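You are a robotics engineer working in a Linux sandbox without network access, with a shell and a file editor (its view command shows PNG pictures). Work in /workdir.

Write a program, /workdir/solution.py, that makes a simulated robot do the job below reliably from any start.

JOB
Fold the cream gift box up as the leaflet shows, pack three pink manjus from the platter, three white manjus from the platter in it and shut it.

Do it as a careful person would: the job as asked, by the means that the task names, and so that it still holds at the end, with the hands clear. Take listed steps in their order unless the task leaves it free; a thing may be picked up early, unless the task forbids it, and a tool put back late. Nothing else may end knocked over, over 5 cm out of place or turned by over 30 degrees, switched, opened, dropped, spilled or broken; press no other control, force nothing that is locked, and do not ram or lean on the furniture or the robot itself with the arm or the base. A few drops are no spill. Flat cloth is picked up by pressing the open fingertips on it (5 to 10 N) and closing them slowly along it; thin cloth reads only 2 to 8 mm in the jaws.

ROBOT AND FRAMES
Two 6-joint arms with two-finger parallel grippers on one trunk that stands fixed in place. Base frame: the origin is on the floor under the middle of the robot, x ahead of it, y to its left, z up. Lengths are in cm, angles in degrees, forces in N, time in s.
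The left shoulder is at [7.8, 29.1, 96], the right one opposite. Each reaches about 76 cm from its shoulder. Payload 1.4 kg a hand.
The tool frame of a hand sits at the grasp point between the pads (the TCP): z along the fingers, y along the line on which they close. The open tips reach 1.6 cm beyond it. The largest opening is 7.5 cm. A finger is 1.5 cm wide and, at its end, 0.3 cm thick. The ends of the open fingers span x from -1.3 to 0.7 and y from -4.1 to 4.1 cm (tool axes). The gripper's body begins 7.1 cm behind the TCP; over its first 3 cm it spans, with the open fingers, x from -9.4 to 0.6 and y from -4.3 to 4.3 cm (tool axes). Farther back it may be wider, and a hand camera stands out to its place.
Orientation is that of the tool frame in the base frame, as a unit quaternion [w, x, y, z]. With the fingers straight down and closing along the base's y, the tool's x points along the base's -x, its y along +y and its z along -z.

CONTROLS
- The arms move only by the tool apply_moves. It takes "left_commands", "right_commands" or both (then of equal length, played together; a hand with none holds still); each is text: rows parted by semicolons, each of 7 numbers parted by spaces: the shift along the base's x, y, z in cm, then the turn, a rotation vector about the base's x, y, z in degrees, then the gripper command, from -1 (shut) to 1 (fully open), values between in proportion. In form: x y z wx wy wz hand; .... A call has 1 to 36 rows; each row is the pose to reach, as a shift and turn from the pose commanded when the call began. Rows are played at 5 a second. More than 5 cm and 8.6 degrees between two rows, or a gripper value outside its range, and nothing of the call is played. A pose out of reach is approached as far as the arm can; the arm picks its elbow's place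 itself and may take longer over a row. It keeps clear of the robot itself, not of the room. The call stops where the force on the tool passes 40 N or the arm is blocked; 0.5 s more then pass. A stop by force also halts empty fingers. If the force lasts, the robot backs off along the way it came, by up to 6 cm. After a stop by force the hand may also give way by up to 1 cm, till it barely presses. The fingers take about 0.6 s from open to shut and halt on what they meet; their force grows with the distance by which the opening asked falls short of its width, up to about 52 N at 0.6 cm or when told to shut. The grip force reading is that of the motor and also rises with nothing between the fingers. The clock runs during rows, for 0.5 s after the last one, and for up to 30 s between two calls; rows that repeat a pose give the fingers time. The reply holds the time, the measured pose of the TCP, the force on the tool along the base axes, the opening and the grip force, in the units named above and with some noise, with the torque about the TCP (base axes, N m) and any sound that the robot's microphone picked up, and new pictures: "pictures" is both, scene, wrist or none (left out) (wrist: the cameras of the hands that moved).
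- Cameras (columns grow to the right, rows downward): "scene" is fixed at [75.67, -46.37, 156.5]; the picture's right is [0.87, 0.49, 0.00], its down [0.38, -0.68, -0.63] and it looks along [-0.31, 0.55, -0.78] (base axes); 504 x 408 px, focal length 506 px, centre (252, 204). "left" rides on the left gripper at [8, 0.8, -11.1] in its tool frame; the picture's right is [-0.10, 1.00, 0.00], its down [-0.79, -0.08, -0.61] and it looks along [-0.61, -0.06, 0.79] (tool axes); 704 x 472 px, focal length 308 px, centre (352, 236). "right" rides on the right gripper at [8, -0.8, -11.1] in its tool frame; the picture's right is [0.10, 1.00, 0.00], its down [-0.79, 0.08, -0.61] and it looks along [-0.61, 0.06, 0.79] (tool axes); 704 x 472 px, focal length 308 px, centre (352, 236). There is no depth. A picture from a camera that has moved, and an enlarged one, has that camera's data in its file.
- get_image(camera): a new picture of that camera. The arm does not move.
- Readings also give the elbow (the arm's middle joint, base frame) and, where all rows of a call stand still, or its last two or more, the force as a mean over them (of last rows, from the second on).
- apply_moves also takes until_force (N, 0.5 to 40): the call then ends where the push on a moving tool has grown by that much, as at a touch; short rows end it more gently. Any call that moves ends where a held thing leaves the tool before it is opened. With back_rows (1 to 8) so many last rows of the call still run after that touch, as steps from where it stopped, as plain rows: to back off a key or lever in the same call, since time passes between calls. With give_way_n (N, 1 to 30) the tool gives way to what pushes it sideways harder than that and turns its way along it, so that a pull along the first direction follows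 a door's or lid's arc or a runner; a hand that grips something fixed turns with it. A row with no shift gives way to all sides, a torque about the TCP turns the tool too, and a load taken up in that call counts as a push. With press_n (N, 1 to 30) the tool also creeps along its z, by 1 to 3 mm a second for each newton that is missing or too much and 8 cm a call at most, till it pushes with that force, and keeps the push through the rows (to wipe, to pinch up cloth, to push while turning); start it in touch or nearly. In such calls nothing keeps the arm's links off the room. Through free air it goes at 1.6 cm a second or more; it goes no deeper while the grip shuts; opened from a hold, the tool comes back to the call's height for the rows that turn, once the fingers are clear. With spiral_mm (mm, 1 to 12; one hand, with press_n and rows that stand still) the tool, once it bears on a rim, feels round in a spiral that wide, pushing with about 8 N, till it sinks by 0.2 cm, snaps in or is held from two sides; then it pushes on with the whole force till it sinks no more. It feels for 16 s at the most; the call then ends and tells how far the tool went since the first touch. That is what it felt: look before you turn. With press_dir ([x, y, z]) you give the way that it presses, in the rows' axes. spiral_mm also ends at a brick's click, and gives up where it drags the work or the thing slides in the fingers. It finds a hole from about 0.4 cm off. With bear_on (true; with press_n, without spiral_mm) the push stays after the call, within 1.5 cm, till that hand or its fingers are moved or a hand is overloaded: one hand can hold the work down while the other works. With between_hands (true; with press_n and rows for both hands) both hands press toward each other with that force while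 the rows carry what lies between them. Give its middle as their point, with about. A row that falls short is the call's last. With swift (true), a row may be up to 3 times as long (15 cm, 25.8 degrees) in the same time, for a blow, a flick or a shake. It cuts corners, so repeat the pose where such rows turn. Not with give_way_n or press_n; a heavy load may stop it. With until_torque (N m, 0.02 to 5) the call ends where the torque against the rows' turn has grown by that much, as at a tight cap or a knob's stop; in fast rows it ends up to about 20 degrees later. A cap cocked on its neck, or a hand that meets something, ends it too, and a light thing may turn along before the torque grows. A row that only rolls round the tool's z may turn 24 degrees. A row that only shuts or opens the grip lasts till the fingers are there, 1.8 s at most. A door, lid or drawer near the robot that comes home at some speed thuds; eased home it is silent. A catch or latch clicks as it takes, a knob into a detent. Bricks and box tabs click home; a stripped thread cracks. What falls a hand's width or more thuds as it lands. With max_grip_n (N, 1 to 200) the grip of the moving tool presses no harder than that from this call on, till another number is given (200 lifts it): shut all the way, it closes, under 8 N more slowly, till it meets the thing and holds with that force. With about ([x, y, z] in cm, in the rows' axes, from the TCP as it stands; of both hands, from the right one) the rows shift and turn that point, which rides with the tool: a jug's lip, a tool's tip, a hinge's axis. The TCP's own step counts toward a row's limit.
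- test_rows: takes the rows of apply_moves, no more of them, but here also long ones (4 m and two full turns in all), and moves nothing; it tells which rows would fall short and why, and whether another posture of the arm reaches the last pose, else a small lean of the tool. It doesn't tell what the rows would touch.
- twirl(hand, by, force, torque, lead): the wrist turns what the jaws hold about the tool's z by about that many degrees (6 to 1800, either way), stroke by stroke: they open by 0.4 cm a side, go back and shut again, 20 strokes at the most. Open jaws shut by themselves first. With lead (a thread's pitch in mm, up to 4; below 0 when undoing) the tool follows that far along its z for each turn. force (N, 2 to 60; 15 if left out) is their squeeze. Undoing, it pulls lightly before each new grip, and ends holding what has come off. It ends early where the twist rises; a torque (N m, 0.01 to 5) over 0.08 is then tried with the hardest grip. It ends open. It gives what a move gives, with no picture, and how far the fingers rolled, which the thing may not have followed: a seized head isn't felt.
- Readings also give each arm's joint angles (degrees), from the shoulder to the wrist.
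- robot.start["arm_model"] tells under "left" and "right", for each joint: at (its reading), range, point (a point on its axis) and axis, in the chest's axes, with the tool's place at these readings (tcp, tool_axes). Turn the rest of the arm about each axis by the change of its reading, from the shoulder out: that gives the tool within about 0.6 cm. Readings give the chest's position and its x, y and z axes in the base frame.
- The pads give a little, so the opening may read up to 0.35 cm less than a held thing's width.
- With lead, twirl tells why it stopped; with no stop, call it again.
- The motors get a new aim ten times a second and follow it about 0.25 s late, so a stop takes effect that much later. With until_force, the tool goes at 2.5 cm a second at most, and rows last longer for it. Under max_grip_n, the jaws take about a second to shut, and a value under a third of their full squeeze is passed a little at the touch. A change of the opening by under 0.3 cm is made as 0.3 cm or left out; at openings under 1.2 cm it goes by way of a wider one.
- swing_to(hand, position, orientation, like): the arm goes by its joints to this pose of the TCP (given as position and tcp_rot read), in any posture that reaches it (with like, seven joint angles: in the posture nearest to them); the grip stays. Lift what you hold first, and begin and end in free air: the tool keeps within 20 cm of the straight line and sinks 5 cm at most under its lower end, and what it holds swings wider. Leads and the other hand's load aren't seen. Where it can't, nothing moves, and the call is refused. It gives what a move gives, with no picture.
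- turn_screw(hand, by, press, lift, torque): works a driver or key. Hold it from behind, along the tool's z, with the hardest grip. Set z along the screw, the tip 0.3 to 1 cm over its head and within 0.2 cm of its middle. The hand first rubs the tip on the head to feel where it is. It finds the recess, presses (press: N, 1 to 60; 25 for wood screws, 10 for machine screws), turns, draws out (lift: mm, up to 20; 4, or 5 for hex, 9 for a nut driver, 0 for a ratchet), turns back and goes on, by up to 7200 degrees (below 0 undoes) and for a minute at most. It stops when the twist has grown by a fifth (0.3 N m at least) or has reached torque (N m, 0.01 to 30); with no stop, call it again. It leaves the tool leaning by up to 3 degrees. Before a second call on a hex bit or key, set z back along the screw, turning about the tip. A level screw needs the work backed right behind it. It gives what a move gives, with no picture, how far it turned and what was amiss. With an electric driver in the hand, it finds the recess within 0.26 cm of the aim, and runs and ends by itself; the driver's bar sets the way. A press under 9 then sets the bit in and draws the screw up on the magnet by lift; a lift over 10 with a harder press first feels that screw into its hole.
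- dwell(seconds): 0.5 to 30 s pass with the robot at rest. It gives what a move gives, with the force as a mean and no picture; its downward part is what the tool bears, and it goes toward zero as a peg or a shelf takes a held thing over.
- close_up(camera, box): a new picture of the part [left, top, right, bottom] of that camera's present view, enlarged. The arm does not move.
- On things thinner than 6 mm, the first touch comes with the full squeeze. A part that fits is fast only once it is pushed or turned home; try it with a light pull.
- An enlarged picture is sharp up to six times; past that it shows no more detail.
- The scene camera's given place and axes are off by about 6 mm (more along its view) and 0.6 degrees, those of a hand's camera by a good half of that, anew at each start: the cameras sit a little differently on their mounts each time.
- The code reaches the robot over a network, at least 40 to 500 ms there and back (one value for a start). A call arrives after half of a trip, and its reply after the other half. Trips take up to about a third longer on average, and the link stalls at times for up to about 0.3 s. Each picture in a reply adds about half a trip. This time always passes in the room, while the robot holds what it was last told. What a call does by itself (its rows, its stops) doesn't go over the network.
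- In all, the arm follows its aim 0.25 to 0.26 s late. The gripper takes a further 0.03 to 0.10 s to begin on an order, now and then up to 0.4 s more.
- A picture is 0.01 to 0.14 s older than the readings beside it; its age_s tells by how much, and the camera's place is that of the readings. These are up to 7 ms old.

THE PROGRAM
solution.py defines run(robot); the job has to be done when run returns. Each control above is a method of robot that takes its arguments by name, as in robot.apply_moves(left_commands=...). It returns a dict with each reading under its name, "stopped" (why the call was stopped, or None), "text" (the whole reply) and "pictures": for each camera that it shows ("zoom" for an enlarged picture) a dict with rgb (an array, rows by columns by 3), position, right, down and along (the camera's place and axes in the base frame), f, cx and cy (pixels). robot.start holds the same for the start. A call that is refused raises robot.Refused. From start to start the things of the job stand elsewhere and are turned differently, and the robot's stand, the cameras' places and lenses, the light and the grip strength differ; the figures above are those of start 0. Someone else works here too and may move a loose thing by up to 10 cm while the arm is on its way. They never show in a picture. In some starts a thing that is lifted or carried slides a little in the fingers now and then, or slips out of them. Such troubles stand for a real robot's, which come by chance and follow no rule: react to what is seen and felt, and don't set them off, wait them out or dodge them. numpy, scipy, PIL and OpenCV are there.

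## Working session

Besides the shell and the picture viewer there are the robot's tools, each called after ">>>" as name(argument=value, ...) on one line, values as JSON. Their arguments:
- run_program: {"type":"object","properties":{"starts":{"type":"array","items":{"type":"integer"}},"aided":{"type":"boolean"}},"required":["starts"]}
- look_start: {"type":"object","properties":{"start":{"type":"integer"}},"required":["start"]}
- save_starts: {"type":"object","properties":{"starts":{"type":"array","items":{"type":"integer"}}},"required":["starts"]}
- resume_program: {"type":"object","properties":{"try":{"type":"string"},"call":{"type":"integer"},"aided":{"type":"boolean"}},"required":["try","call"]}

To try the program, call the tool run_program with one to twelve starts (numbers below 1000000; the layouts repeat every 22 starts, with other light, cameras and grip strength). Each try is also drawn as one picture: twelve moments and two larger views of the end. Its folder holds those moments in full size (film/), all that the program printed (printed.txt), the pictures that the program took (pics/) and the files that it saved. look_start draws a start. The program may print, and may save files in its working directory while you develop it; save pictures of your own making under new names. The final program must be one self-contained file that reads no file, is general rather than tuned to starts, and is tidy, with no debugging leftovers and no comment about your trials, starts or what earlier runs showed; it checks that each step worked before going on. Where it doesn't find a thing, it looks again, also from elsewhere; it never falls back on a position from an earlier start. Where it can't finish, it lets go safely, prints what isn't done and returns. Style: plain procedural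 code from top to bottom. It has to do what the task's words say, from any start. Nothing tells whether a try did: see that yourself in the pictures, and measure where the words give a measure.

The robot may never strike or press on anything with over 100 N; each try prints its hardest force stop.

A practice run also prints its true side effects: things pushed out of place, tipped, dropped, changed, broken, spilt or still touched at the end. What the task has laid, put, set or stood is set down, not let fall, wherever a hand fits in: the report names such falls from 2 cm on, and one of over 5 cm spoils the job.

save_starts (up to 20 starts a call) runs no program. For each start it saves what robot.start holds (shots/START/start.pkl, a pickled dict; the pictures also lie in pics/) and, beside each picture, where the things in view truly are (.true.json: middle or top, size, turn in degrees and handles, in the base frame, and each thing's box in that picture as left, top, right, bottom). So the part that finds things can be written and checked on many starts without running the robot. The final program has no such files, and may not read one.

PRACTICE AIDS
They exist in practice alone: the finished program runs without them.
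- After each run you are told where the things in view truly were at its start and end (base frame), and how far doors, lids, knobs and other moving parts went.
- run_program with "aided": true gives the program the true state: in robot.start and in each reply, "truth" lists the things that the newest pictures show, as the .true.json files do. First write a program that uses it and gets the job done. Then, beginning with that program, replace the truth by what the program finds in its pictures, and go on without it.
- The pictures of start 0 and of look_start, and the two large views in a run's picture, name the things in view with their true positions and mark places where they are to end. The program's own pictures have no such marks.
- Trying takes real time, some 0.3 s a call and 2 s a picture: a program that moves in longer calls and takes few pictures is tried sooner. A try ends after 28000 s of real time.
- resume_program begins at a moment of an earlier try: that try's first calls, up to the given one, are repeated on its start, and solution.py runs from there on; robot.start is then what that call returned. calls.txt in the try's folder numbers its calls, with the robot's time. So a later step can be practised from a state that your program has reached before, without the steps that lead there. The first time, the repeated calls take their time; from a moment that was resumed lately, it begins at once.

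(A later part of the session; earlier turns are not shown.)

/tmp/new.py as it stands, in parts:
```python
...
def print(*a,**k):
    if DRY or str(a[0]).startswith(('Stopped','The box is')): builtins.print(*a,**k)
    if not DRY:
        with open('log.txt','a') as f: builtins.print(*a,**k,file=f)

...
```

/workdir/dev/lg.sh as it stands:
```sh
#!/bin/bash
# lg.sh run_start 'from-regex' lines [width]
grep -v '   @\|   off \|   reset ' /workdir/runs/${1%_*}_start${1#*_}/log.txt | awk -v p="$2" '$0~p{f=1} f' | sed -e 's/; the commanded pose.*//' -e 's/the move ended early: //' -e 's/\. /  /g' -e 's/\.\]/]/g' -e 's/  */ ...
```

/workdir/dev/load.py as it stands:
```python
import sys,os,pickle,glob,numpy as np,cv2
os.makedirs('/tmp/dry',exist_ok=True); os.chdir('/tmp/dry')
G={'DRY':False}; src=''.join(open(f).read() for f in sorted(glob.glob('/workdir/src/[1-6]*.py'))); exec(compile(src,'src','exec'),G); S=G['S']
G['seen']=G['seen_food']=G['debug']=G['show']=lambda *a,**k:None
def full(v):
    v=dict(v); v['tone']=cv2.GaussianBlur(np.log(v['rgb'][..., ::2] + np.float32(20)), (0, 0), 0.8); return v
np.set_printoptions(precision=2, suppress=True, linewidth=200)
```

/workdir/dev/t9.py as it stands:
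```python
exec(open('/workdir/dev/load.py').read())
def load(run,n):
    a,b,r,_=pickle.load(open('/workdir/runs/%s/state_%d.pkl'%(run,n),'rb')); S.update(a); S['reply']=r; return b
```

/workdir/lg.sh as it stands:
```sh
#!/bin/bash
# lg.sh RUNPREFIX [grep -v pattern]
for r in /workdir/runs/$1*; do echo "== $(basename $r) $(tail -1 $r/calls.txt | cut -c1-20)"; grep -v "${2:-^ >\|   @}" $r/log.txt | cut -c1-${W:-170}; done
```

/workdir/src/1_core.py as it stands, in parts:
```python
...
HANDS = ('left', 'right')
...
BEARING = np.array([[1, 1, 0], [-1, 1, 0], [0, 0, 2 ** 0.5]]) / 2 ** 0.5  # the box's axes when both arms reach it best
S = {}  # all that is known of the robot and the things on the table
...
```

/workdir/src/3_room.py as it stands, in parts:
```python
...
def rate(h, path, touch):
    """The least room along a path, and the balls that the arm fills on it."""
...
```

```bash
cd /workdir; grep -h '> fold the right wing' runs/091_*/log.txt | grep -v 'c2.[457] robot' | cut -c1-130; echo; grep -h '> fold the left wing' runs/091_*/log.txt | cut -c1-130; echo;  grep -h '> fold the tuck' runs/091_*/log.txt | cut -c1-130; echo; grep -h '> fold the right back' runs/091_*/log.txt | cut -c1-130; sed -n '318,324p' runs/091_start31/calls.txt; grep -n '   @' runs/091_start31/log.txt | tail -9 | cut -d' ' -f5 | tr '\n' ' '
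```

```text
 > fold the right wing l c0.0 lf3.2 p[12. 19. 3.] z[-0.1 0. ] r c1.6 robot0.6 p[-7. 15. 0.] z[-0. 0.6] ap1.5
 > fold the right wing l c0.0 lf3.5 p[12. 19. 3.] z[-0.1 0. ] r c1.6 lbe1.5 p[-5. 15. 0.] z[0. 0.6] ap1.4
 > fold the right wing l c0.0 lf3.4 p[12. 19. 3.] z[-0.1 -0. ] r c1.4 robot0.7 p[-7. 17. 0.] z[-0.2 0.5] ap0.5
 > fold the right wing l c0.3 lf3.1 p[12. 19. 3.] z[-0.1 0. ] r c1.7 robot1.0 p[-4. 15. 0.] z[-0. 0.6] ap0.7
 > fold the right wing l c0.1 lf4.2 p[11. 19. 6.] z[-0.1 0. ] r c2.1 robot1.2 p[-4. 17. 0.] z[0. 0.6] ap1.6
 > fold the right wing l c0.0 lf3.5 p[12. 19. 3.] z[-0.1 -0. ] r c1.4 robot0.6 p[-7. 18. 0.] z[-0.2 0.5] ap0.3
 > fold the right wing l c1.0 lf2.2 p[12. 19. 3.] z[-0.1 -0.1] r c1.6 robot0.8 p[-7. 15. 0.] z[-0.2 0.5] ap1.1
 > fold the right wing l c0.1 lf3.2 p[12. 19. 3.] z[-0.1 -0. ] r c1.8 lbe1.0 p[-4. 15. 0.] z[-0.2 0.5] ap0.3
 > fold the right wing l c0.0 lf3.4 p[12. 19. 3.] z[-0.1 -0. ] r c1.6 robot0.8 p[-4. 17. 0.] z[0. 0.6] ap0.7

 > fold the left wing l c0.0 lf3.2 p[-12. 19. 3.] z[0.1 -0. ] r c1.4 rlw2.9 p[2. 18. 0.] z[-0.1 0.6] ap2.0
 > fold the left wing l c0.0 lf3.5 p[-12. 19. 3.] z[0.1 -0. ] r c1.4 rlw1.9 p[2. 19. 0.] z[-0.1 0.6] ap1.2
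 > fold the left wing l c0.0 robot3.2 p[-12. 19. 3.] z[0.1 -0. ] r c1.4 rlw1.9 p[2. 19. 0.] z[-0.1 0.6] ap1.0
 > fold the left wing l c0.0 lf2.6 p[-12. 21. 3.] z[0.1 -0. ] r c1.4 rlw1.9 p[2. 20. 0.] z[-0.1 0.6] ap2.1
 > fold the left wing l c0.0 lf3.5 p[-12. 19. 3.] z[0.1 -0. ] r c1.4 rlw0.9 p[5. 20. 0.] z[-0.1 0.6] ap2.4
 > fold the left wing l c0.0 robot2.9 p[-12. 19. 3.] z[0.1 -0. ] r c0.7 rlw1.1 p[7. 18. 0.] z[-0.1 0.4] ap1.0
 > fold the left wing l c0.0 lf3.2 p[-12. 19. 3.] z[0.1 0. ] r c1.1 rbe2.0 p[4. 18. 0.] z[-0.3 0.4] ap1.4
 > fold the left wing l c0.4 robot3.3 p[-12. 19. 4.] z[0.2 0. ] r c0.8 rlw1.0 p[7. 17. 0.] z[-0.1 0.4] ap1.1
 > fold the left wing l c0.0 lf3.4 p[-12. 19. 3.] z[0.1 0. ] r c1.4 rlw0.8 p[5. 20. 0.] z[-0.1 0.6] ap1.8
 > fold the left wing l c0.0 robot2.4 p[-12. 19. 3.] z[0.1 0. ] r c1.1 rbe2.0 p[5. 18. 0.] z[-0.3 0.4] ap1.5

 > fold the tuck flap l c0.0 lf7.0 p[-3. 29. 3.] z[0. -0.1] r c2.8 ls0.3 p[-3. 18. 0.] z[-0. 0.7] ap0.6
 > fold the tuck flap l c0.2 lf7.0 p[-3. 29. 3.] z[0. -0.1] r c3.1 ls0.3 p[-3. 18. 0.] z[-0. 0.7] ap0.0
 > fold the tuck flap l c0.0 lf7.0 p[3. 29. 3.] z[0. -0.1] r c0.7 lbe1.2 p[-3. 17. 0.] z[-0.1 0.4] ap1.2
 > fold the tuck flap l c0.0 lf7.0 p[3. 29. 3.] z[-0. -0.1] r c0.7 lbe1.2 p[-3. 17. 0.] z[-0.1 0.4] ap1.2
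 > fold the tuck flap l c0.0 lf7.0 p[3. 29. 3.] z[0. -0.1] r c0.7 lbe1.2 p[-0. 17. 0.] z[-0.1 0.4] ap1.1
 > fold the tuck flap l c0.1 lf7.0 p[6. 29. 3.] z[-0. -0.1] r c1.4 robot1.3 p[6. 19. 0.] z[0.2 0.5] ap-0.2
 > fold the tuck flap l c0.0 lf7.0 p[6. 29. 4.] z[-0. -0.2] r c1.3 lbe0.9 p[6. 17. 0.] z[0.2 0.5] ap0.8
 > fold the tuck flap l c0.0 lf7.0 p[3. 29. 3.] z[-0. -0.1] r c0.7 lbe1.2 p[-3. 18. 0.] z[-0.1 0.4] ap1.8
 > fold the tuck flap l c0.0 lf6.9 p[3. 29. 3.] z[-0. -0.1] r c0.7 lbe1.2 p[-3. 17. 0.] z[-0.1 0.4] ap1.5
 > fold the tuck flap l c0.0 lf7.0 p[-3. 29. 3.] z[0. -0.1] r c1.6 lbe0.0 p[-3. 17. 0.] z[-0.2 0.5] ap-0.1
 > fold the tuck flap l c0.0 lf7.0 p[6. 29. 3.] z[-0. -0.1] r c1.6 rbe0.1 p[6. 18. 0.] z[-0.1 0.6] ap-0.2
 > fold the tuck flap l c0.0 lf7.0 p[6. 29. 3.] z[-0. -0.1] r c0.7 rbe1.9 p[3. 17. 0.] z[-0.1 0.4] ap-0.2
 > fold the tuck flap l c0.0 lf7.0 p[6. 29. 3.] z[-0. -0.1] r c0.7 lbe1.2 p[-0. 17. 0.] z[-0.1 0.4] ap1.0

 > fold the right back ear l c3.7 bw2.6 p[11. 12. 7.] z[-0.1 0.1] r c0.7 lfe2.6 p[0. -4. 0.] z[-0.1 0.4] ap2.5
 > fold the right back ear l c1.0 base2.8 p[6. 10. 7.] z[0. -0.1] r c1.4 robot1.2 p[0. -11. 0.] z[0.1 0.5] ap1.9
 > fold the right back ear l c1.7 rlw2.5 p[11. 13. 7.] z[-0.1 0. ] r c0.6 ls1.3 p[-6. -4. 0.] z[-0.1 0.4] ap1.3
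 > fold the right back ear l c1.7 rlw2.5 p[11. 13. 7.] z[-0.1 0. ] r c0.6 ls1.3 p[-5. -4. 0.] z[-0.1 0.4] ap1.4
 > fold the right back ear l c1.7 rlw2.5 p[11. 13. 7.] z[-0.1 0. ] r c0.8 robot1.8 p[0. -10. 0.] z[-0.1 0.3] ap1.9
 > fold the right back ear l c1.7 rlw2.5 p[11. 13. 7.] z[-0.1 -0. ] r c0.9 lfe1.5 p[-0. -4. 0.] z[0.2 0.5] ap1.4
 > fold the right back ear l c1.7 rlw2.5 p[11. 13. 7.] z[-0.1 0. ] r c0.6 ls1.4 p[-5. -4. 0.] z[-0.1 0.4] ap1.5
 > fold the right back ear l c2.1 rlw2.5 p[11. 13. 7.] z[-0.1 -0. ] r c0.8 robot1.8 p[0. -10. 0.] z[-0. 0.3] ap1.6
 > fold the right back ear l c1.7 rlw2.5 p[11. 13. 7.] z[-0.1 -0. ] r c0.6 ls1.2 p[-5. -4. 0.] z[-0.1 0.4] ap1.6
 > fold the right back ear l c1.7 rlw2.5 p[11. 13. 7.] z[-0.1 -0. ] r c0.6 ls1.3 p[-6. -5. 0.] z[-0.1 0.4] ap1.8
 > fold the right back ear l c1.7 rlw2.5 p[11. 13. 7.] z[-0.1 0. ] r c0.6 ls1.3 p[-5. -5. 0.] z[-0.1 0.4] ap1.6
 > fold the right back ear l c1.7 rlw2.5 p[11. 13. 7.] z[-0.1 0. ] r c0.6 robot1.2 p[-5. -4. 0.] z[0.2 0.3] ap0.9
318 899.5 s close_up
319 900.5 s apply_moves
320 902.7 s apply_moves
321 906.8 s apply_moves
322 911.0 s apply_moves
323 912.9 s apply_moves
324 913.8 s apply_moves
299 315 335 355 364 383 403 412 435 
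```

```bash
cd /workdir; dev/lg.sh 091_22 'lift the front' 110 190
```

```text
 > lift the front r c1.0 rs1.6 p[8 -16 3] z[-0.1 0 ] l c0.9 ls0.2 p[-4 -6 0] z[0.3 -0.2] ap0.9
[220] up R [6.2 -14.5 5.1] e[-0.3 -0.3 -0.1] F[7 -8 -3] g6.6 fw=32 wt=4 ls=82 iw=2 box[1 0.6]-0
 = [226] look u21.7 v39.1 -45 q0.93 e[-0 -0.1] 0 ls77 fw9 wt-2 iw10
 > raise the front r c0.6 rfe3.6 p[0 -16 6] z[-0 0.2] l c2.0 lbe1.5 p[0 4 0] z[0.2 -0.5] ap3.7
[233] over R [-0.2 -5.5 9 ] e[-0.2 -0.2 0.1] F[1 -7 -0] g6.5 lfe=89 fw=76 wt=7 iw=6 box[1.1 0.6]0
[235] pinch R [-0.2 -9.4 7.3] e[-0.2 -0.3 -0.2] F[0 -0 0] g0.2 fw=69 wt=11 iw=11 box[1.1 0.6]0
[236] bent R [-0.2 -13.2 2.5] e[-0.2 -0.2 -0.3] F[1 3 4] g0.2 fw=6 iw=82 box[1.1 0.6]0
 = [244] look u21.7 v39.1 -45 q0.95 e[-0.1 -0 ] 0 fw26 wt4 iw45
 > fold the left side l c0.0 lbe6.6 p[-11 0 7] z[0.1 -0 ] r c0.2 iw1.8 p[6 -3 0] z[0 0.3] ap1.3
[252] over L [-8.2 0 3.7] e[-0 0 -0.1] F[-3 -1 0] g3.8 fw=26 wt=1 ls=92 box[1 0.6]0
 = [257] look u21.8 v39.1 -45 q0.93 e[-0.1 -0 ] 0 ls82
 > roll the front r c0.0 wt1.6 p[-4 -16 8] z[-0 0.2] l c1.4 rbe1.6 p[0 6 0] z[0.2 -0.4] ap2.3
[264] raised R [-4.1 -9.2 7.8] e[-0.3 -0.1 -0.3] F[-0 -3 1] g4.7 fw=66 wt=6 ls=82 iw=68 box[1 0.7]0
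[268] roll 168 R [-3.9 -7.9 5.9] e[-0.1 -0.2 -0.4] F[-1 -1 2] g5.8 fw=69 wt=9 iw=91 box[1 0.7]0
[269] roll 187 R [-3.8 -7.2 5.4] e[-0 -0.1 0.4] F[-1 -3 3] g5.8 fw=74 iw=94 box[1 0.7]0
[274] roll 205 R [-3.8 -6.1 3.6] e[-0 0.3 -0.5] F[-1 -1 4] g4.4 lfe=91 fw=87 ls=84 iw=110 box[1 0.7]0
[275] roll 220 R [-3.7 -6.3 3.2] e[0.1 -0.1 -0.2] F[-2 -1 4] g3.2 lfe=90 fw=90 iw=121 box[1 0.7]0
[276] close R [-3.8 -6.3 2.9] e[-0 0.1 -0.1] F[-1 -1 12] g2.9 wt=15 iw=123 box[1 0.7]0
[277] close R [-3.8 -6.5 2.4] e[0 0 -0.3] F[-2 0 13] g2.4 wt=23 ls=86 iw=126 box[1 0.7]0
[278] pinch R [-3.8 -7.2 2.2] e[-0 0 -0.1] F[0 2 2] g0.8 wt=56 ls=88 iw=123 box[1 0.7]0
[279] tipped R [-4.1 -7.2 2.6] e[-0.3 0.1 0.3] F[-3 -4 3] g0.8 wt=59 iw=121 box[1.1 0.6]0
 # 280 stopped in row 8 (right hand): the arm was blocked
[281] relaxed R [-3.8 -7.2 2.6] e[-0 0 0.3] F[-1 3 4] g0.8 wt=60 iw=120 box[1.2 0.6]0
[282] seat R [-3.5 -7.3 2.2] e[0.3 -0 -0.1] F[3 1 2] g0.8 box[1.2 0.6]0
[283] pinch R [-3.4 -7.4 2.2] e[0.4 -0.1 -0.1] F[2 -1 5] g0.8 box[1.2 0.6]0
[284] tipped R [-3.8 -7.3 2.4] e[-0 -0.1 0.1] F[-3 -4 8] g0.8 box[1.3 0.5]1
 # 285 stopped in row 9 (right hand): the force on the tool passed its limit at 40 N (the readings are from after the stop)
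[286] relaxed R [-3.5 -7.2 2.5] e[0.3 0.1 0.2] F[0 3 5] g0.8 box[1.6 0.7]1
[287] seat R [-3.2 -7.2 2.2] e[0.6 0 -0.1] F[2 -0 1] g0.9 box[1.6 0.7]1
[288] pinch R [-3.2 -7.3 2.2] e[0.6 -0 -0.1] F[3 -1 6] g0.9 box[1.6 0.7]1
[289] tipped R [-3.5 -7.3 2.4] e[0.3 -0 0.1] F[-3 -4 6] g0.8 box[1.6 0.6]1
 # 290 stopped in row 8 (right hand): the arm was blocked
[291] relaxed R [-3 -7.1 2.5] e[0.8 0.1 0.2] F[2 2 3] g0.9 box[2.1 0.7]1
[292] seat R [-3.2 -7.3 2.2] e[0.6 -0 -0.1] F[3 0 1] g0.8 box[1.9 0.5]-1
[293] pinch R [-3.2 -7.3 2.1] e[0.6 -0 -0.2] F[2 -1 5] g0.8 box[1.9 0.5]-1
[294] tipped R [-3.4 -7.3 2.4] e[0.4 -0 0.1] F[-3 -4 7] g0.8 box[1.9 0.5]-1
 # 295 stopped in row 9 (right hand): the force on the tool passed its limit at 42 N (the readings are from after the stop)
[296] relaxed R [-3 -6.9 2.5] e[0.8 0.3 0.2] F[3 4 5] g0.9 box[2.3 0.9]0
[297] seat R [-3.1 -7.1 2.1] e[0.7 0.1 -0.2] F[3 -1 0] g0.8 box[2.1 0.7]-2
[298] pinch R [-3.1 -7.1 2 ] e[0.7 0.2 -0.3] F[4 1 5] g0.8 box[2.1 0.7]-2
[299] tipped R [-3.4 -7.2 2.3] e[0.4 0.1 0 ] F[-2 -5 6] g0.8 box[2.2 0.6]-1
 # 300 stopped in row 9 (right hand): the force on the tool passed its limit at 43 N (the readings are from after the stop)
[301] relaxed R [-2.8 -7.1 2.4] e[1 0.2 0.1] F[2 5 5] g0.8 box[2.7 0.7]-1
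[302] seat R [-2.6 -7.1 2.1] e[1.2 0.1 -0.2] F[4 1 3] g0.8 box[2.6 0.6]-1
[303] pinch R [-2.6 -7.2 2 ] e[1.2 0.1 -0.3] F[4 0 6] g0.8 box[2.6 0.6]-1
[304] tipped R [-2.8 -7.2 2.3] e[1 0.1 -0 ] F[-0 -4 6] g0.8 box[2.7 0.5]-1
 # 305 stopped in row 8 (right hand): the force on the tool passed its limit at 42 N (the readings are from after the stop)
[306] relaxed R [-2.3 -6.9 2.4] e[1.5 0.4 0.1] F[5 6 5] g0.9 box[3.3 0.8]-1
[307] seat R [-2.8 -7.1 2.1] e[1 0.2 -0.2] F[4 1 1] g0.8 box[2.8 0.6]-3
Trying to lock the front wall: the tabs do not click
 = [317] look u23.5 v39.0 -48 q0.73 e[-0 -0.1] -0 fw52 wt48 iw114
 > roll the front r c0.3 wt1.6 p[-4 -10 6] z[0 0] l c1.5 rbe1.8 p[-0 5 0] z[0.2 -0.4] ap2.2
Trying to lock the front wall: the right hand is held up
 = [332] look u23.4 v39.0 -48 q0.72 e[ 0 -0.1] 0 rfe85 lfe86 fw52 wt43 iw116
 > move the box l c0.0 base2.9 p[10 3 7] z[0 0] 
[338] moved L [8.8 3.3 3.1] e[-0 -0.1 -0.3] F[3 1 -1] g0.2 fw=52 wt=35 iw=73 rs=89 box[-0.4 0.8]2
 = [341] look u22.0 v39.2 -45 q0.72 e[-0 0] 0 lfe84/89 wt41 iw117/73
 > roll the front r c0.3 wt1.6 p[4 -10 6] z[0 0] l c1.6 rbe1.6 p[0 6 0] z[0.2 -0.4] ap1.8
Trying to lock the front wall: the right hand is held up
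 = [356] look u22.0 v39.2 -45 q0.90 e[-0 0] 0 lfe81/89 fw55 wt11 iw96/73
 > roll the front r c0.3 wt1.6 p[-4 -11 9] z[-0 0.1] l c1.6 rbe1.6 p[0 6 0] z[0.2 -0.4] ap2.2
[363] raised R [-4.1 -8.5 5.4] e[-0.3 -0.5 0.6] F[-0 -3 4] g5.2 lfe=105 fw=68 wt=36 ls=84 iw=75 box[1 0.7]0
[368] roll 220 R [-4 -6.5 4.7] e[-0.2 -0.2 1.2] F[-0 -5 18] g3.5 lfe=122 fw=83 wt=31 ls=92 iw=80 box[1 0.7]0
[369] close R [-4.1 -6.4 4.7] e[-0.3 0 1.7] F[1 -0 18] g3.5 fw=85 wt=24 iw=87 box[1 0.7]0
[370] close R [-4.1 -6.4 4.7] e[-0.3 0.2 2 ] F[0 -3 21] g3.5 box[1 0.7]0
[371] close R [-4.2 -6.5 4.5] e[-0.4 0.3 2.1] F[1 -5 27] g3.5 box[1 0.7]0
[372] pinch R [-4.2 -6.2 4.8] e[-0.4 1 2.5] F[1 -5 11] g2.7 lfe=122 fw=90 wt=-3 iw=112 box[1 0.7]0
[373] seat R [-4.1 -6.3 4.7] e[-0.3 0.9 2.4] F[1 -3 19] g2.9 fw=89 wt=10 iw=100 box[1 0.7]0
[374] pinch R [-4.2 -6.3 4.8] e[-0.4 1 2.5] F[0 -2 12] g2.5 lfe=119 fw=91 wt=-4 iw=113 box[1 0.7]0
[375] seat R [-3.9 -6.4 4.6] e[-0.1 0.8 2.3] F[1 -2 20] g2.6 lfe=118 fw=90 wt=10 iw=102 box[1 0.7]0
[376] pinch R [-4 -6.4 4.8] e[-0.2 0.9 2.5] F[-0 -5 12] g2.3 lfe=115 fw=91 wt=-3 iw=115 box[1 0.7]0
[377] seat R [-4.1 -6.6 4.6] e[-0.3 0.7 2.3] F[0 -1 20] g2.4 lfe=114 fw=90 wt=10 iw=104 box[1 0.7]0
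[378] pinch R [-4.2 -6.5 4.8] e[-0.4 0.8 2.5] F[-0 -2 12] g2.1 lfe=110 wt=-3 iw=118 box[1 0.7]0
[379] seat R [-4.1 -6.6 4.6] e[-0.3 0.6 2.3] F[1 -3 20] g2.2 lfe=108 wt=11 iw=107 box[1 0.7]0
[380] pinch R [-4.1 -6.7 4.7] e[-0.3 0.6 2.4] F[-1 -4 12] g1.8 lfe=105 wt=-2 iw=121 box[1 0.7]0
[381] seat R [-4.1 -6.7 4.5] e[-0.3 0.6 2.2] F[1 -1 19] g2.0 wt=12 iw=111 box[1 0.7]0
[382] pinch R [-4 -6.7 4.6] e[-0.2 0.6 2.3] F[-0 -2 12] g1.6 lfe=100 wt=5 iw=122 box[1 0.7]0
[383] seat R [-4.1 -6.9 3.3] e[-0.3 0.3 1 ] F[-0 0 14] g1.7 lfe=90 wt=38 ls=86 iw=115 box[1 0.7]0
Trying to lock the front wall: the tabs do not click
 = [391] look u22.0 v39.2 -45 q0.95 e[-0 0] 0 rfe89 lfe78/88 fw54 wt10 iw78/73
 > roll the front r c0.3 wt1.6 p[4 -12 10] z[-0 0.1] l c1.4 rbe0.9 p[-0 4 0] z[0.2 -0.5] ap0.8
[398] raised R [3.4 -8.8 5.6] e[-0.4 -0.6 -0.4] F[-0 -3 2] g5.7 fw=68 wt=22 ls=82 iw=87 box[1 0.7]0
[403] roll 205 R [3.5 -6.2 4.4] e[-0.3 0.3 0.1] F[-2 1 8] g4.3 fw=90 iw=89 rfe=90 rs=83 box[1 0.7]0
[408] roll 220 R [3.6 -6.1 4.1] e[-0.2 0.2 0.6] F[-4 -2 16] g3.5 fw=88 wt=19 iw=97 rfe=89 box[1 0.7]0
[409] close R [3.3 -6 4.1] e[-0.5 0.4 1.1] F[-1 -4 15] g3.4 wt=14 iw=104 box[1 0.7]0
[410] close R [3.3 -6 3.9] e[-0.5 0.5 1.3] F[-0 -2 18] g3.4 fw=90 iw=105 box[1 0.7]0
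[411] close R [3.3 -6.1 3.7] e[-0.5 0.7 1.4] F[-0 -4 24] g3.3 fw=91 iw=106 rfe=92 box[1 0.7]0
[412] pinch R [3.3 -6.3 3.9] e[-0.5 0.9 1.6] F[-0 -0 10] g2.4 wt=7 iw=122 rfe=90 box[1 0.7]0
[413] seat R [3.3 -6.5 3.6] e[-0.5 0.8 1.3] F[-0 -0 19] g2.4 wt=22 iw=113 rfe=91 rs=85 box[1 0.7]0
[414] pinch R [3.3 -7.1 3.6] e[-0.5 0.2 1.3] F[-1 -1 8] g1.0 wt=47 iw=124 rfe=90 rs=87 box[1 0.7]0
[415] seat R [3.3 -7.1 3.6] e[-0.5 0.2 1.3] F[0 -3 9] g1.1 wt=49 iw=121 box[1 0.7]0
[416] pinch R [3.4 -7.1 3.5] e[-0.4 0.1 1.2] F[-1 0 7] g0.8 wt=54 iw=124 box[1 0.7]0
[417] seat R [3.4 -7.1 3.5] e[-0.4 0.1 1.2] F[-1 -0 9] g1.0 iw=121 box[1 0.7]0
[418] pinch R [3.3 -7.1 3.5] e[-0.5 0.1 1.2] F[-0 -1 9] g0.8 iw=123 box[1 0.7]0
[419] seat R [3.3 -7.1 3.5] e[-0.5 0.2 1.2] F[-1 -1 8] g0.9 iw=120 box[1 0.7]0
[420] pinch R [3.4 -7.1 3.5] e[-0.4 0.1 1.2] F[-0 -0 10] g0.8 wt=55 iw=123 box[1 0.7]0
[421] seat R [3.3 -7.1 3.5] e[-0.5 0.2 1.2] F[-1 -2 8] g0.9 iw=120 box[1 0.7]0
[422] pinch R [3.4 -7.2 3.4] e[-0.4 0 1.1] F[-1 -0 9] g0.8 iw=123 box[1 0.7]0
[423] seat R [3.4 -7.1 3.4] e[-0.4 0.2 1.1] F[-0 -2 8] g0.9 iw=120 box[1 0.7]0
Trying to lock the front wall: the tabs do not click
 = [431] look u22.0 v39.2 -45 q0.95 e[-0 0.1] 0 lfe75/88 fw54 wt16 iw84/73
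Stopped: could not lock the front wall Not done: fold the tray; fold the back wall, the wings and the flap; bring the manjus within reach; pack the pink manjus; pack the white manjus; leave 
```

```bash
cd /workdir; for s in 23 24 26 30 31 35 36 37 38 41 42 43; do [ -f runs/091_start$s/log.txt ] && { echo "== $s"; dev/lg.sh 091_$s 'roll the front' 200 140 | awk '/look/{exit} {print}' | grep -v 'raised\|roll 1\|roll 20\|close' | tail -12; }; done
```

```text
== 23
 > roll the front r c0.0 wt1.6 p[-4 -16 8] z[0 0.2] l c1.4 rbe1.6 p[0 6 0] z[0.2 -0.5] ap1.7
[234] roll 220 R [-3.7 -6.3 3.3] e[0.1 -0.1 -0.1] F[-0 -1 4] g3.4 wt=10 iw=118 lfe=90 ls=84 box[ 0.1 -0.1]-0
[237] pinch R [-3.8 -7 2.8] e[0 0.2 0.5] F[-1 1 6] g1.1 wt=48 iw=124 fw=90 ls=87 box[ 0.1 -0.1]-0
[238] tipped R [-3.9 -7 2.9] e[-0.1 0.3 0.6] F[-3 -3 2] g1.0 wt=54 iw=121 box[ 0.1 -0.1]-0
 # 239 heard: click, click
 # 239 stopped in row 8 (right hand): the arm was blocked
== 24
 > roll the front r c0.0 wt1.6 p[-4 -16 8] z[0 0.2] l c1.4 rbe1.7 p[0 6 0] z[0.2 -0.4] ap3.4
[233] roll 220 R [-3.8 -6.3 3.5] e[-0 -0.1 0.1] F[-1 -2 5] g3.4 iw=117 fw=89 box[0.7 0.5]-0
[236] pinch R [-4 -7.2 2.8] e[-0.2 0 0.5] F[0 5 7] g0.9 lfe=90 wt=53 iw=124 ls=87 box[0.7 0.5]-0
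[237] tipped R [-4 -7.1 3.1] e[-0.2 0.1 0.8] F[-1 -4 3] g0.9 wt=57 iw=121 box[0.7 0.5]-0
 # 238 heard: click, click
 # 238 stopped in row 8 (right hand): the arm was blocked
== 26
 > roll the front r c0.0 wt1.6 p[-4 -15 8] z[0 0.2] l c1.3 lbe1.4 p[-0 4 0] z[0.2 -0.5] ap1.4
[255] roll 220 R [-3.6 -6 3.5] e[0.2 0.3 0.1] F[0 -2 5] g3.4 iw=113 box[-0.7 0.2]1
[258] pinch R [-3.7 -7 2.9] e[0.1 0.3 0.6] F[1 1 7] g1.3 wt=40 iw=125 ls=87 box[-0.7 0.2]1
[259] seat R [-3.6 -7.2 2.2] e[0.2 0 -0.1] F[-0 0 12] g1.3 wt=47 iw=122 box[-0.7 0.2]1
[260] pinch R [-3.5 -7.3 2.1] e[0.3 -0.1 -0.2] F[-0 -1 2] g0.8 wt=57 box[-0.7 0.2]1
[261] tipped R [-3.9 -7.2 2.3] e[-0.1 0 0 ] F[-3 -4 3] g0.9 wt=59 iw=120 box[-0.7 0.2]1
 # 262 heard: click, click
 # 262 stopped in row 8 (right hand): the arm was blocked
== 31
 > roll the front r c0.0 wt1.6 p[-4 -16 8] z[-0 0.2] l c1.4 rbe1.6 p[-0 5 0] z[0.2 -0.5] ap3.1
[233] roll 220 R [-3.9 -6.5 3.4] e[-0.1 -0.2 -0 ] F[-1 -2 5] g3.4 lfe=89 fw=87 ls=87 iw=120 box[0.8 0.5]1
[235] pinch R [-3.9 -7 2.3] e[-0.1 0.2 0 ] F[0 0 6] g1.0 wt=47 iw=126 box[0.8 0.5]1
[236] tipped R [-3.6 -6.9 2.5] e[0.2 0.3 0.2] F[-2 -4 2] g1.0 wt=54 iw=122 rfe=90 box[0.8 0.5]1
 # 237 heard: click, click
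 # 237 stopped in row 8 (right hand): the arm was blocked
== 36
 > roll the front r c0.0 wt1.6 p[-4 -16 8] z[0 0.2] l c1.3 lbe1.6 p[0 4 0] z[0.2 -0.5] ap2.0
[231] roll 220 R [-3.8 -6.4 3.5] e[-0 -0.2 0.1] F[-0 -3 4] g3.4 lfe=90 fw=90 iw=118 box[1.2 0.9]-0
[234] pinch R [-3.8 -7.2 2.6] e[0 0.1 0.3] F[0 2 5] g0.8 ls=88 fw=91 wt=56 box[1.2 0.9]-0
[235] tipped R [-3.8 -7.2 2.8] e[-0 0.1 0.5] F[-2 -2 4] g0.9 wt=58 iw=120 box[1.2 0.9]-0
 # 236 heard: click, click
 # 236 stopped in row 8 (right hand): the arm was blocked
== 37
 > roll the front r c0.0 wt1.6 p[-4 -16 8] z[-0 0.2] l c1.4 rbe1.5 p[-0 5 0] z[0.2 -0.4] ap3.9
[231] roll 220 R [-3.7 -6.2 3.7] e[0.1 0 0.2] F[1 -4 4] g3.4 fw=89 iw=115 box[-0.4 0.2]1
[234] pinch R [-3.7 -7.2 2.9] e[0.1 0 0.6] F[1 2 7] g0.8 wt=52 iw=125 ls=87 box[-0.4 0.2]1
[235] tipped R [-3.7 -7.2 3.2] e[0.1 0.1 0.9] F[0 -2 4] g0.9 wt=56 iw=121 rfe=90 box[-0.4 0.2]1
 # 236 stopped in row 8 (right hand): the arm was blocked
[237] relaxed R [-3.7 -7.1 3.2] e[0.1 0.2 0.8] F[2 1 4] g0.9 wt=68 iw=112 box[-0.3 0.3]1
[238] seat R [-3.3 -7.2 2.2] e[0.5 0.1 -0.1] F[1 -0 6] g0.9 wt=66 iw=114 ls=88 box[-0.3 0.3]1
[239] pinch R [-3.4 -7.2 2.1] e[0.4 0 -0.2] F[1 1 8] g0.8 box[-0.3 0.3]1
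[240] tipped R [-3.6 -7.2 2.2] e[0.2 0.1 -0.1] F[-3 -4 7] g0.9 box[-0.3 0.3]1
 # 241 heard: click, click
 # 241 stopped in row 9 (right hand): the arm was blocked
== 38
 > roll the front r c0.0 wt1.6 p[-4 -16 8] z[-0 0.2] l c1.3 lbe1.5 p[0 4 0] z[0.2 -0.5] ap2.3
[234] roll 220 R [-3.8 -6.3 3.7] e[0 -0.1 0.2] F[-0 -2 5] g3.4 iw=117 fw=87 lfe=89 ls=86 box[0.3 0.1]-0
[236] pinch R [-3.7 -7.1 2.4] e[0.1 0.1 0.1] F[0 -0 6] g0.8 iw=124 wt=55 ls=88 box[0.3 0.1]-0
[237] tipped R [-3.9 -7.1 2.7] e[-0.1 0.2 0.4] F[-2 -3 3] g0.9 iw=120 wt=58 box[0.3 0.1]-0
 # 238 heard: click, click
 # 238 stopped in row 8 (right hand): the arm was blocked
== 41
 > roll the front r c0.0 wt1.6 p[-4 -16 8] z[-0 0.2] l c1.3 lbe1.4 p[0 4 0] z[0.2 -0.5] ap1.6
[232] roll 220 R [-3.7 -6.3 3.5] e[0.1 -0 0 ] F[-1 -4 4] g3.4 lfe=89 iw=119 fw=88 box[-0 -0]-0
[234] pinch R [-3.7 -7.1 2.5] e[0.1 0.1 0.2] F[0 -4 8] g0.8 wt=54 iw=124 ls=87 box[-0 -0]-0
[235] tipped R [-3.8 -7.1 2.7] e[-0 0.2 0.4] F[-2 -2 3] g0.9 wt=58 iw=120 box[-0 -0]-0
 # 236 heard: click, click
 # 236 stopped in row 8 (right hand): the arm was blocked
== 42
 > roll the front r c0.0 wt1.6 p[4 -16 8] z[-0 0.2] l c1.3 rbe2.0 p[0 4 0] z[-0.1 -0.3] ap1.4
[307] roll 220 R [3.9 -6.5 3.2] e[0.1 -0.3 -0.3] F[1 -1 3] g3.5 iw=123 rfe=90 rs=85 box[0.8 0.9]0
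[309] pinch R [3.6 -7.2 2.5] e[-0.2 0 0.2] F[1 -2 8] g0.9 wt=53 iw=124 rs=87 box[0.8 0.9]0
[310] tipped R [3.9 -7.3 2.9] e[0.1 -0 0.6] F[3 -4 1] g0.9 wt=58 iw=120 box[0.8 0.9]0
 # 311 heard: click, click
 # 311 stopped in row 8 (right hand): the arm was blocked
 # 316 right hand out of reach, approached as far as the arm can: row 1 (row 1: the arm would meet the other arm; short by 0.6 cm and 0.0 de
 # 317 right hand out of reach, approached as far as the arm can: row 1 (row 1: the arm would meet the other arm; short by 2.8 cm and 0.0 de
 # 318 right hand out of reach, approached as far as the arm can: row 1 (row 1: the arm would meet the other arm; short by 2.9 cm and 0.0 de
 # 319 right hand out of reach, approached as far as the arm can: row 1 (row 1: the arm would meet the other arm; short by 2.9 cm and 0.0 de
== 43
 > roll the front r c0.0 wt1.6 p[-4 -16 8] z[0 0.2] l c1.4 rbe1.9 p[0 6 0] z[0.2 -0.4] ap2.8
[252] roll 220 R [-3.8 -6.2 3.7] e[0 0 0.3] F[-0 -0 4] g3.4 fw=90 iw=114 box[0.4 0.4]1
[256] pinch R [-3.9 -7.2 2.2] e[-0.1 0 -0.1] F[-1 3 3] g0.8 wt=56 iw=123 ls=88 box[0.4 0.4]1
[257] tipped R [-3.8 -7.2 2.4] e[0 0 0.1] F[-3 -5 3] g0.9 wt=59 iw=120 box[0.5 0.4]1
 # 258 heard: click, click
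 # 258 stopped in row 8 (right hand): the arm was blocked
```

```bash
cd /workdir; grep '   @' runs/091_start39/log.txt | cut -d' ' -f5 | tr '\n' ' '; grep calibrated runs/091_start*/log.txt | cut -c6-110; cat > /tmp/a.py <<'E'
exec(open('/workdir/dev/t9.py').read())
from collections import Counter
import sys
D=load(sys.argv[1],int(sys.argv[2])); globals().update({k:v for k,v in G.items() if k[0]!='_' and k not in('S','D')})
print({k:round(float(v)) for k,v in S['angle'].items()}, S['box'][0]@BEARING, S['front'],S['back'],S['things']['platter'][0]@BEARING)
for h in HANDS: print(S['cal'][h][:6],S['cal'][h][12:18])
_r=G['ranked']
def rk(options,enough=1.5,keep=200):
    out=_r(options,enough,keep); c=Counter(); best={}
    for cost,h,path,touch in options[:900]:
        G['WHY'][0]=(0,'reach'); r,_=rate(h,path,touch); k=h[0]+':'+G['WHY'][0][1]; c[k]+=1; best[k]=max(best.get(k,-99),r)
    print('   why',len(out),'of',len(options),*[f'{k} n{n} {best[k]:.1f};' for k,n in c.most_common(8)])
    return out
G['ranked']=rk
class E(Exception): pass
def dbg(w,*os):
    o,B=S['box']; print(w,*[f"{a['hand'][0]} c{a['cost']:.1f} {a['why'][1]}{a['why'][0]:.1f} p{(B.T@(a['path'][0]['p']-o)).round(0)} z{(B.T@a['path'][0]['R'][:,2]).round(1)[:2]}" for a in os]); G['AB']=os; raise E
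G['debug']=dbg
for s in sys.argv[3:]:
    try: exec(s)
    except (E,Trouble) as e: print(e)
E
cp /tmp/a.py dev/ask.py; python3 dev/ask.py 091_start39 109 "fold_ear('rbe',154)"
```

```text
46 63 72 92 109 111 113 122 124 126 128 091_start22/log.txt:   calibrated 0.42 1.0 [0.96 1.   0.95 0.94 0.99 1.   1.   0.96 1.   0.96]
091_start23/log.txt:   calibrated 0.63 0.98 [0.96 0.97 0.94 0.99 0.97 0.96 0.98 0.92 0.98 0.97]
091_start24/log.txt:   calibrated 0.58 0.99 [0.99 0.95 0.97 0.96 0.99 0.99 1.   0.99 1.   0.97]
091_start26/log.txt:   calibrated 0.34 1.0 [1.   1.   0.96 0.96 0.98 0.99 0.96 0.96 0.97 0.94]
091_start31/log.txt:   calibrated 1.3 1.0 [0.97 1.   0.94 0.93 0.98 0.97 0.99 0.85 0.98 0.97]
091_start36/log.txt:   calibrated 1.56 1.0 [0.99 1.   0.92 1.   0.81 0.96 0.99 0.96 0.97 1.  ]
091_start37/log.txt:   calibrated 0.56 0.88 [0.91 0.98 0.94 0.93 0.97 0.92 0.93 0.94 0.93 0.82]
091_start38/log.txt:   calibrated 0.46 0.99 [0.95 0.96 0.95 0.95 0.95 0.97 0.97 0.93 0.96 0.97]
091_start39/log.txt:   calibrated 1.42 0.99 [0.99 1.   0.96 0.99 0.83 1.   0.99 0.93 0.98 0.97]
091_start41/log.txt:   calibrated 0.46 0.98 [0.99 1.   0.96 0.98 0.99 0.95 1.   0.97 0.98 0.98]
091_start42/log.txt:   calibrated 0.45 0.99 [0.98 1.   0.95 0.95 0.96 0.96 0.96 0.9  0.96 0.97]
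091_start43/log.txt:   calibrated 0.7 0.99 [0.97 0.93 0.91 0.99 0.96 0.95 0.98 0.96 0.96 0.95]
{'ls': 82, 'rs': 84, 'lbe': 90} [16.47 36.28 72.  ] 14.64008017043935 69.80614761256408 [47.7  37.06 72.4 ]
[ 0.23  0.23  0.8  -1.41  1.7   3.08] [-0.17 -0.76  0.    0.02 -0.27  0.59]
[ 0.4  -0.23 -0.02  1.44  1.34  1.54] [-0.17 -0.66  0.41  0.47 -0.16  0.05]
   why 0 of 264 l:reach n132 -99.0; r:reach n132 -99.0;
no room to fold the right back ear
```

```bash
cd /workdir; cat > /tmp/b.py <<'E'
exec(open('/workdir/dev/t9.py').read())
import sys
class E(Exception): pass
def tp(options,*a,**k):
    r=G['ranked'](options); G['R']=r; G['O']=options; raise E
G['take_places']=tp
D=load('091_start39',109); B=G['BEARING']
for yaw in (0,-8,8):
  print('yaw',yaw)
  for v in (39,36.3,34,32,30):
    s=''
    for u in (12,14,16.5,19):
        S['box']=(B@[u,v,72],G['turn']([0,0,yaw])@B)
        try: G['fold_ear']('rbe',154)
        except E: r=G['R']; s+='  %2d %4.1f |'%(len(r),r[0]['cost'] if r else 0)
    print(v,s)
S['box']=(B@[16.5,36.3,72],B)
try: G['fold_ear']('rbe',154)
except E: pass
lo,hi=S['arm']['left']['range']; print(lo,hi)
for c,h,path,t in sorted(G['O'],key=lambda o:o[0]):
    q=G['posture'](h,np.array([w['p'] for w in path]),np.array([w['R'] for w in path]),-5)
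    if q is not None: print(round(c,1),h,(q-lo).min(0).round(0),(hi-q).min(0).round(0))
E
python3 /tmp/b.py | head -36
```

```text
yaw 0
39    0  0.0 |   0  0.0 |   0  0.0 |   0  0.0 |
36.3    0  0.0 |   1  4.3 |   0  0.0 |   0  0.0 |
34    7  3.3 |   7  3.3 |   4  3.7 |   3  2.1 |
32   12  1.7 |  13  1.7 |  10  1.7 |   8  1.7 |
30   18  1.7 |  15  1.7 |  16  0.7 |  12  1.0 |
yaw -8
39    0  0.0 |   0  0.0 |   0  0.0 |   0  0.0 |
36.3    0  0.0 |   0  0.0 |   0  0.0 |   0  0.0 |
34    0  0.0 |   0  0.0 |   0  0.0 |   0  0.0 |
32    1  5.2 |   0  0.0 |   0  0.0 |   0  0.0 |
30   19  3.3 |  13  3.3 |  10  3.3 |   2  4.0 |
yaw 8
39    3  3.3 |   5  3.3 |   4  1.7 |   4  2.1 |
36.3   11  1.7 |  12  1.7 |   9  1.7 |   5  2.1 |
34   15  1.7 |  17  0.7 |  16  0.7 |  12  1.0 |
32   24  0.7 |  21  0.7 |  17  0.7 |  14  1.0 |
30   26  0.6 |  27  0.6 |  24  0.6 |  19  0.7 |
[-148.  -88.    2.  -88.    2. -118.] [173. 118. 175.  88. 178. 118.]
0.7 left [167. 138.  22. 137.  80.  -1.] [148.  43. 100.  -3.  82.  77.]
1.0 left [167. 134.  39. 132.  79.  -1.] [148.  51.  94.   8.  83.  77.]
1.4 left [166. 131.  50. 126.  78.  -2.] [149.  55.  89.  16.  84.  78.]
1.7 left [170. 149.  42. 153.  88.   2.] [150.  52. 116.  11.  87.  78.]
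2.1 left [169. 144.  52. 147.  87.   2.] [150.  56. 109.  19.  89.  79.]
2.5 left [169. 140.  60. 141.  86.   1.] [151.  59. 103.  25.  90.  79.]
3.0 left [170. 150.  42. 153.  88.   2.] [150.  52. 116.  11.  87. 128.]
3.3 left [167. 141.  22. 138.  80.  -1.] [151.  43. 100.  -3.  89. 129.]
3.3 left [171. 148.  22. 148.  89.   5.] [147.  40. 115.  -3.  79. 127.]
3.4 left [169. 145.  52. 147.  87.   2.] [151.  56. 109.  19.  89. 129.]
3.7 left [167. 138.  39. 132.  79.  -1.] [151.  51.  95.   8.  90. 129.]
3.7 left [170. 144.  41. 142.  88.   4.] [148.  47. 109.   8.  80. 128.]
3.7 left [169. 144.  31. 142.  82.   4.] [148.  46. 109.   2.  80.  81.]
3.8 left [169. 141.  60. 141.  86.   1.] [151.  59. 103.  25.  90. 129.]
4.0 left [166. 135.  50. 126.  78.  -2.] [152.  55.  89.  16.  91. 130.]
4.0 left [170. 140.  51. 137.  87.   4.] [148.  52. 103.  17.  81. 129.]
4.1 left [168. 140.  45. 137.  81.   4.] [148.  52. 103.  11.  81.  82.]
```

```bash
cd /workdir; cat > /tmp/b.py <<'E'
exec(open('/workdir/dev/t9.py').read())
import sys,re
class E(Exception): pass
def dbg(w,*os): G['AB']=os; raise E
G['debug']=dbg
def lead(h,w,push):
    q=G['posture'](h,w['p'],w['R']); a=G['chain'](h,q); b=G['chain'](h,G['led'](h,q,push)); return np.linalg.norm(a[0]-b[0]),np.linalg.norm(G['rotvec'](a[1]@b[1].T)),(G['led'](h,q,push)-q).round(0)
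for s in (31,22,23,24,26,36,37,38,41,42,43):
    L=open('/workdir/runs/091_start%d/log.txt'%s).read().split('\n'); n=None; out=[]
    for i,l in enumerate(L):
        if l.startswith('   @'): n=int(l.split()[1])
        m=re.match(' > fold the (right wing|tuck flap)',l)
        if m: out.append((n,m.group(1),'blocked' in ' '.join(L[i:i+3])))
    for n,what,bl in out[:2]:
        load('091_start%d'%s,n)
        try: G['fold_up']('rlw' if 'wing' in what else 'lf',151 if 'wing' in what else 113)
        except E: pass
        a,b=G['AB']; w=b['path'][0]; ld=w['push']
        r=[lead(b['hand'],w,ld-0.7*x['push']*[1,1,0]) for x in (a['path'][0],a['path'][10])]
        print(s,what[-4:],bl,'c%.1f'%b['cost'],*['%.1f %.0f'%x[:2] for x in r],r[1][2])
E
python3 /tmp/b.py
```

```text
31 flap True c0.7 18.3 28 13.3 17 [-1.  8.  3.  5. -4.  1.]
31 flap True c0.7 18.3 28 13.2 17 [-1.  8.  3.  5. -4.  1.]
23 flap False c2.8 18.6 28 12.5 17 [-1.  7.  2.  6.  3. -1.]
23 flap False c2.8 18.5 28 12.5 17 [-1.  7.  2.  6.  3. -1.]
24 flap False c0.7 17.2 26 11.9 13 [-1.  8.  3.  2. -2.  0.]
24 wing False c1.6 15.6 23 18.3 29 [-3.  9.  5. 14.  4. -1.]
26 flap False c0.7 16.8 25 11.6 13 [-1.  8.  3.  2. -3.  0.]
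26 wing False c1.4 17.1 25 20.0 32 [-3.  9.  5. 16.  6.  0.]
36 flap False c0.7 17.4 26 12.1 14 [-1.  8.  3.  3. -3.  0.]
36 wing False c2.5 19.1 28 21.8 34 [-4.  9.  5. 18.  5. -1.]
37 flap False c0.7 17.5 26 12.3 14 [-1.  8.  3.  2. -3.  0.]
37 wing False c1.4 17.7 26 20.6 33 [-3. 10.  5. 17.  5.  1.]
38 flap False c1.6 17.5 26 11.7 14 [-1.  7.  3.  4. -3.  1.]
38 wing False c2.5 17.1 25 19.9 31 [-3.  9.  5. 16.  4. -1.]
41 flap False c1.6 16.9 26 11.1 15 [-0.  7.  2.  3.  8. -1.]
41 wing False c2.5 17.2 25 20.0 31 [-3.  9.  5. 16.  4. -1.]
42 flap False c0.7 17.3 26 11.8 14 [-1.  7.  3.  3. -4.  0.]
42 wing False c1.6 17.0 25 19.4 31 [-3.  9.  5. 16.  3. -1.]
43 flap False c0.7 16.9 25 11.4 13 [-1.  8.  3.  1. -3.  0.]
43 wing False c2.5 18.6 27 21.4 33 [-3.  9.  5. 17.  4. -1.]
```

```bash
cd /workdir; grep -h 'blocked' runs/0[789]*/log.txt | grep '#' | sed 's/.*the arm was/the arm was/; s/; the comm.*//' | sort | uniq -c; dev/lg.sh 091_31 'tuck flap' 16 170; grep -n 'blocked (' runs/0[789]*/log.txt | grep '#' | cut -d: -f1 | uniq -c
```

```text
     65 the arm was blocked
      1 the arm was blocked (arm near the robot's body)
      1 the arm was blocked (forearm on the other arm)
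     53 the arm was blocked (hand on something outside)
 > fold the tuck flap l c0.0 lf7.0 p[3 29 3] z[0 -0.1] r c0.7 lbe1.2 p[-0 17 0] z[-0.1 0.4] ap1.1
 # 266 stopped in row 20 (right hand): the arm was blocked (hand on something outside)
Trying to fold the tuck flap: stopped in row 20 (right hand): the arm was blocked (hand on something outside)
 = [278] look u9.2 v26.1 -45 q0.83 e[-0 -0.2] 0 lf4
 > fold the tuck flap l c0.1 lf7.0 p[6 29 3] z[-0 -0.1] r c1.4 robot1.3 p[6 19 0] z[0.2 0.5] ap-0.2
 # 286 stopped in row 17 (right hand): the arm was blocked (hand on something outside)
Trying to fold the tuck flap: stopped in row 17 (right hand): the arm was blocked (hand on something outside)
 = [298] look u9.1 v26.3 -45 q0.82 e[-0 -0.2] 1 lf7
 > fold the tuck flap l c0.0 lf7.0 p[6 29 4] z[-0 -0.2] r c1.3 lbe0.9 p[6 17 0] z[0.2 0.5] ap0.8
[307] over L [6 24.4 3.1] e[0 0.1 0.3] F[1 5 3] g4.0 lf=102 box[0.8 0.3]1
 = [314] look u9.1 v26.2 -45 q0.83 e[-0 -0.2] 1 lf64
 > fold the right wing l c0.0 lf3.5 p[12 19 3] z[-0.1 -0 ] r c2.5 robot0.3 p[-4 19 0] z[-0 0.7] ap0.7
 # 322 stopped in row 15 (right hand): the arm was blocked (hand on something outside)
Trying to fold the right wing: stopped in row 15 (right hand): the arm was blocked (hand on something outside)
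 = [334] look u8.4 v25.4 -44 q0.81 e[ 0 -0.3] 0 rlw0
 > fold the right wing l c0.5 lf3.5 p[12 19 3] z[-0.1 -0 ] r c2.5 robot0.5 p[-7 19 0] z[-0.2 0.7] ap0.1
      1 runs/073_start2/log.txt
      2 runs/075_start20/log.txt
      1 runs/075_start7/log.txt
      5 runs/080_start20/log.txt
      5 runs/080_start7/log.txt
      4 runs/081_start7/log.txt
      1 runs/082_start29/log.txt
      7 runs/082_start31/log.txt
      3 runs/083_start31/log.txt
      1 runs/084_start31/log.txt
     15 runs/085_start31/log.txt
      3 runs/086_start31/log.txt
      7 runs/091_start31/log.txt
```

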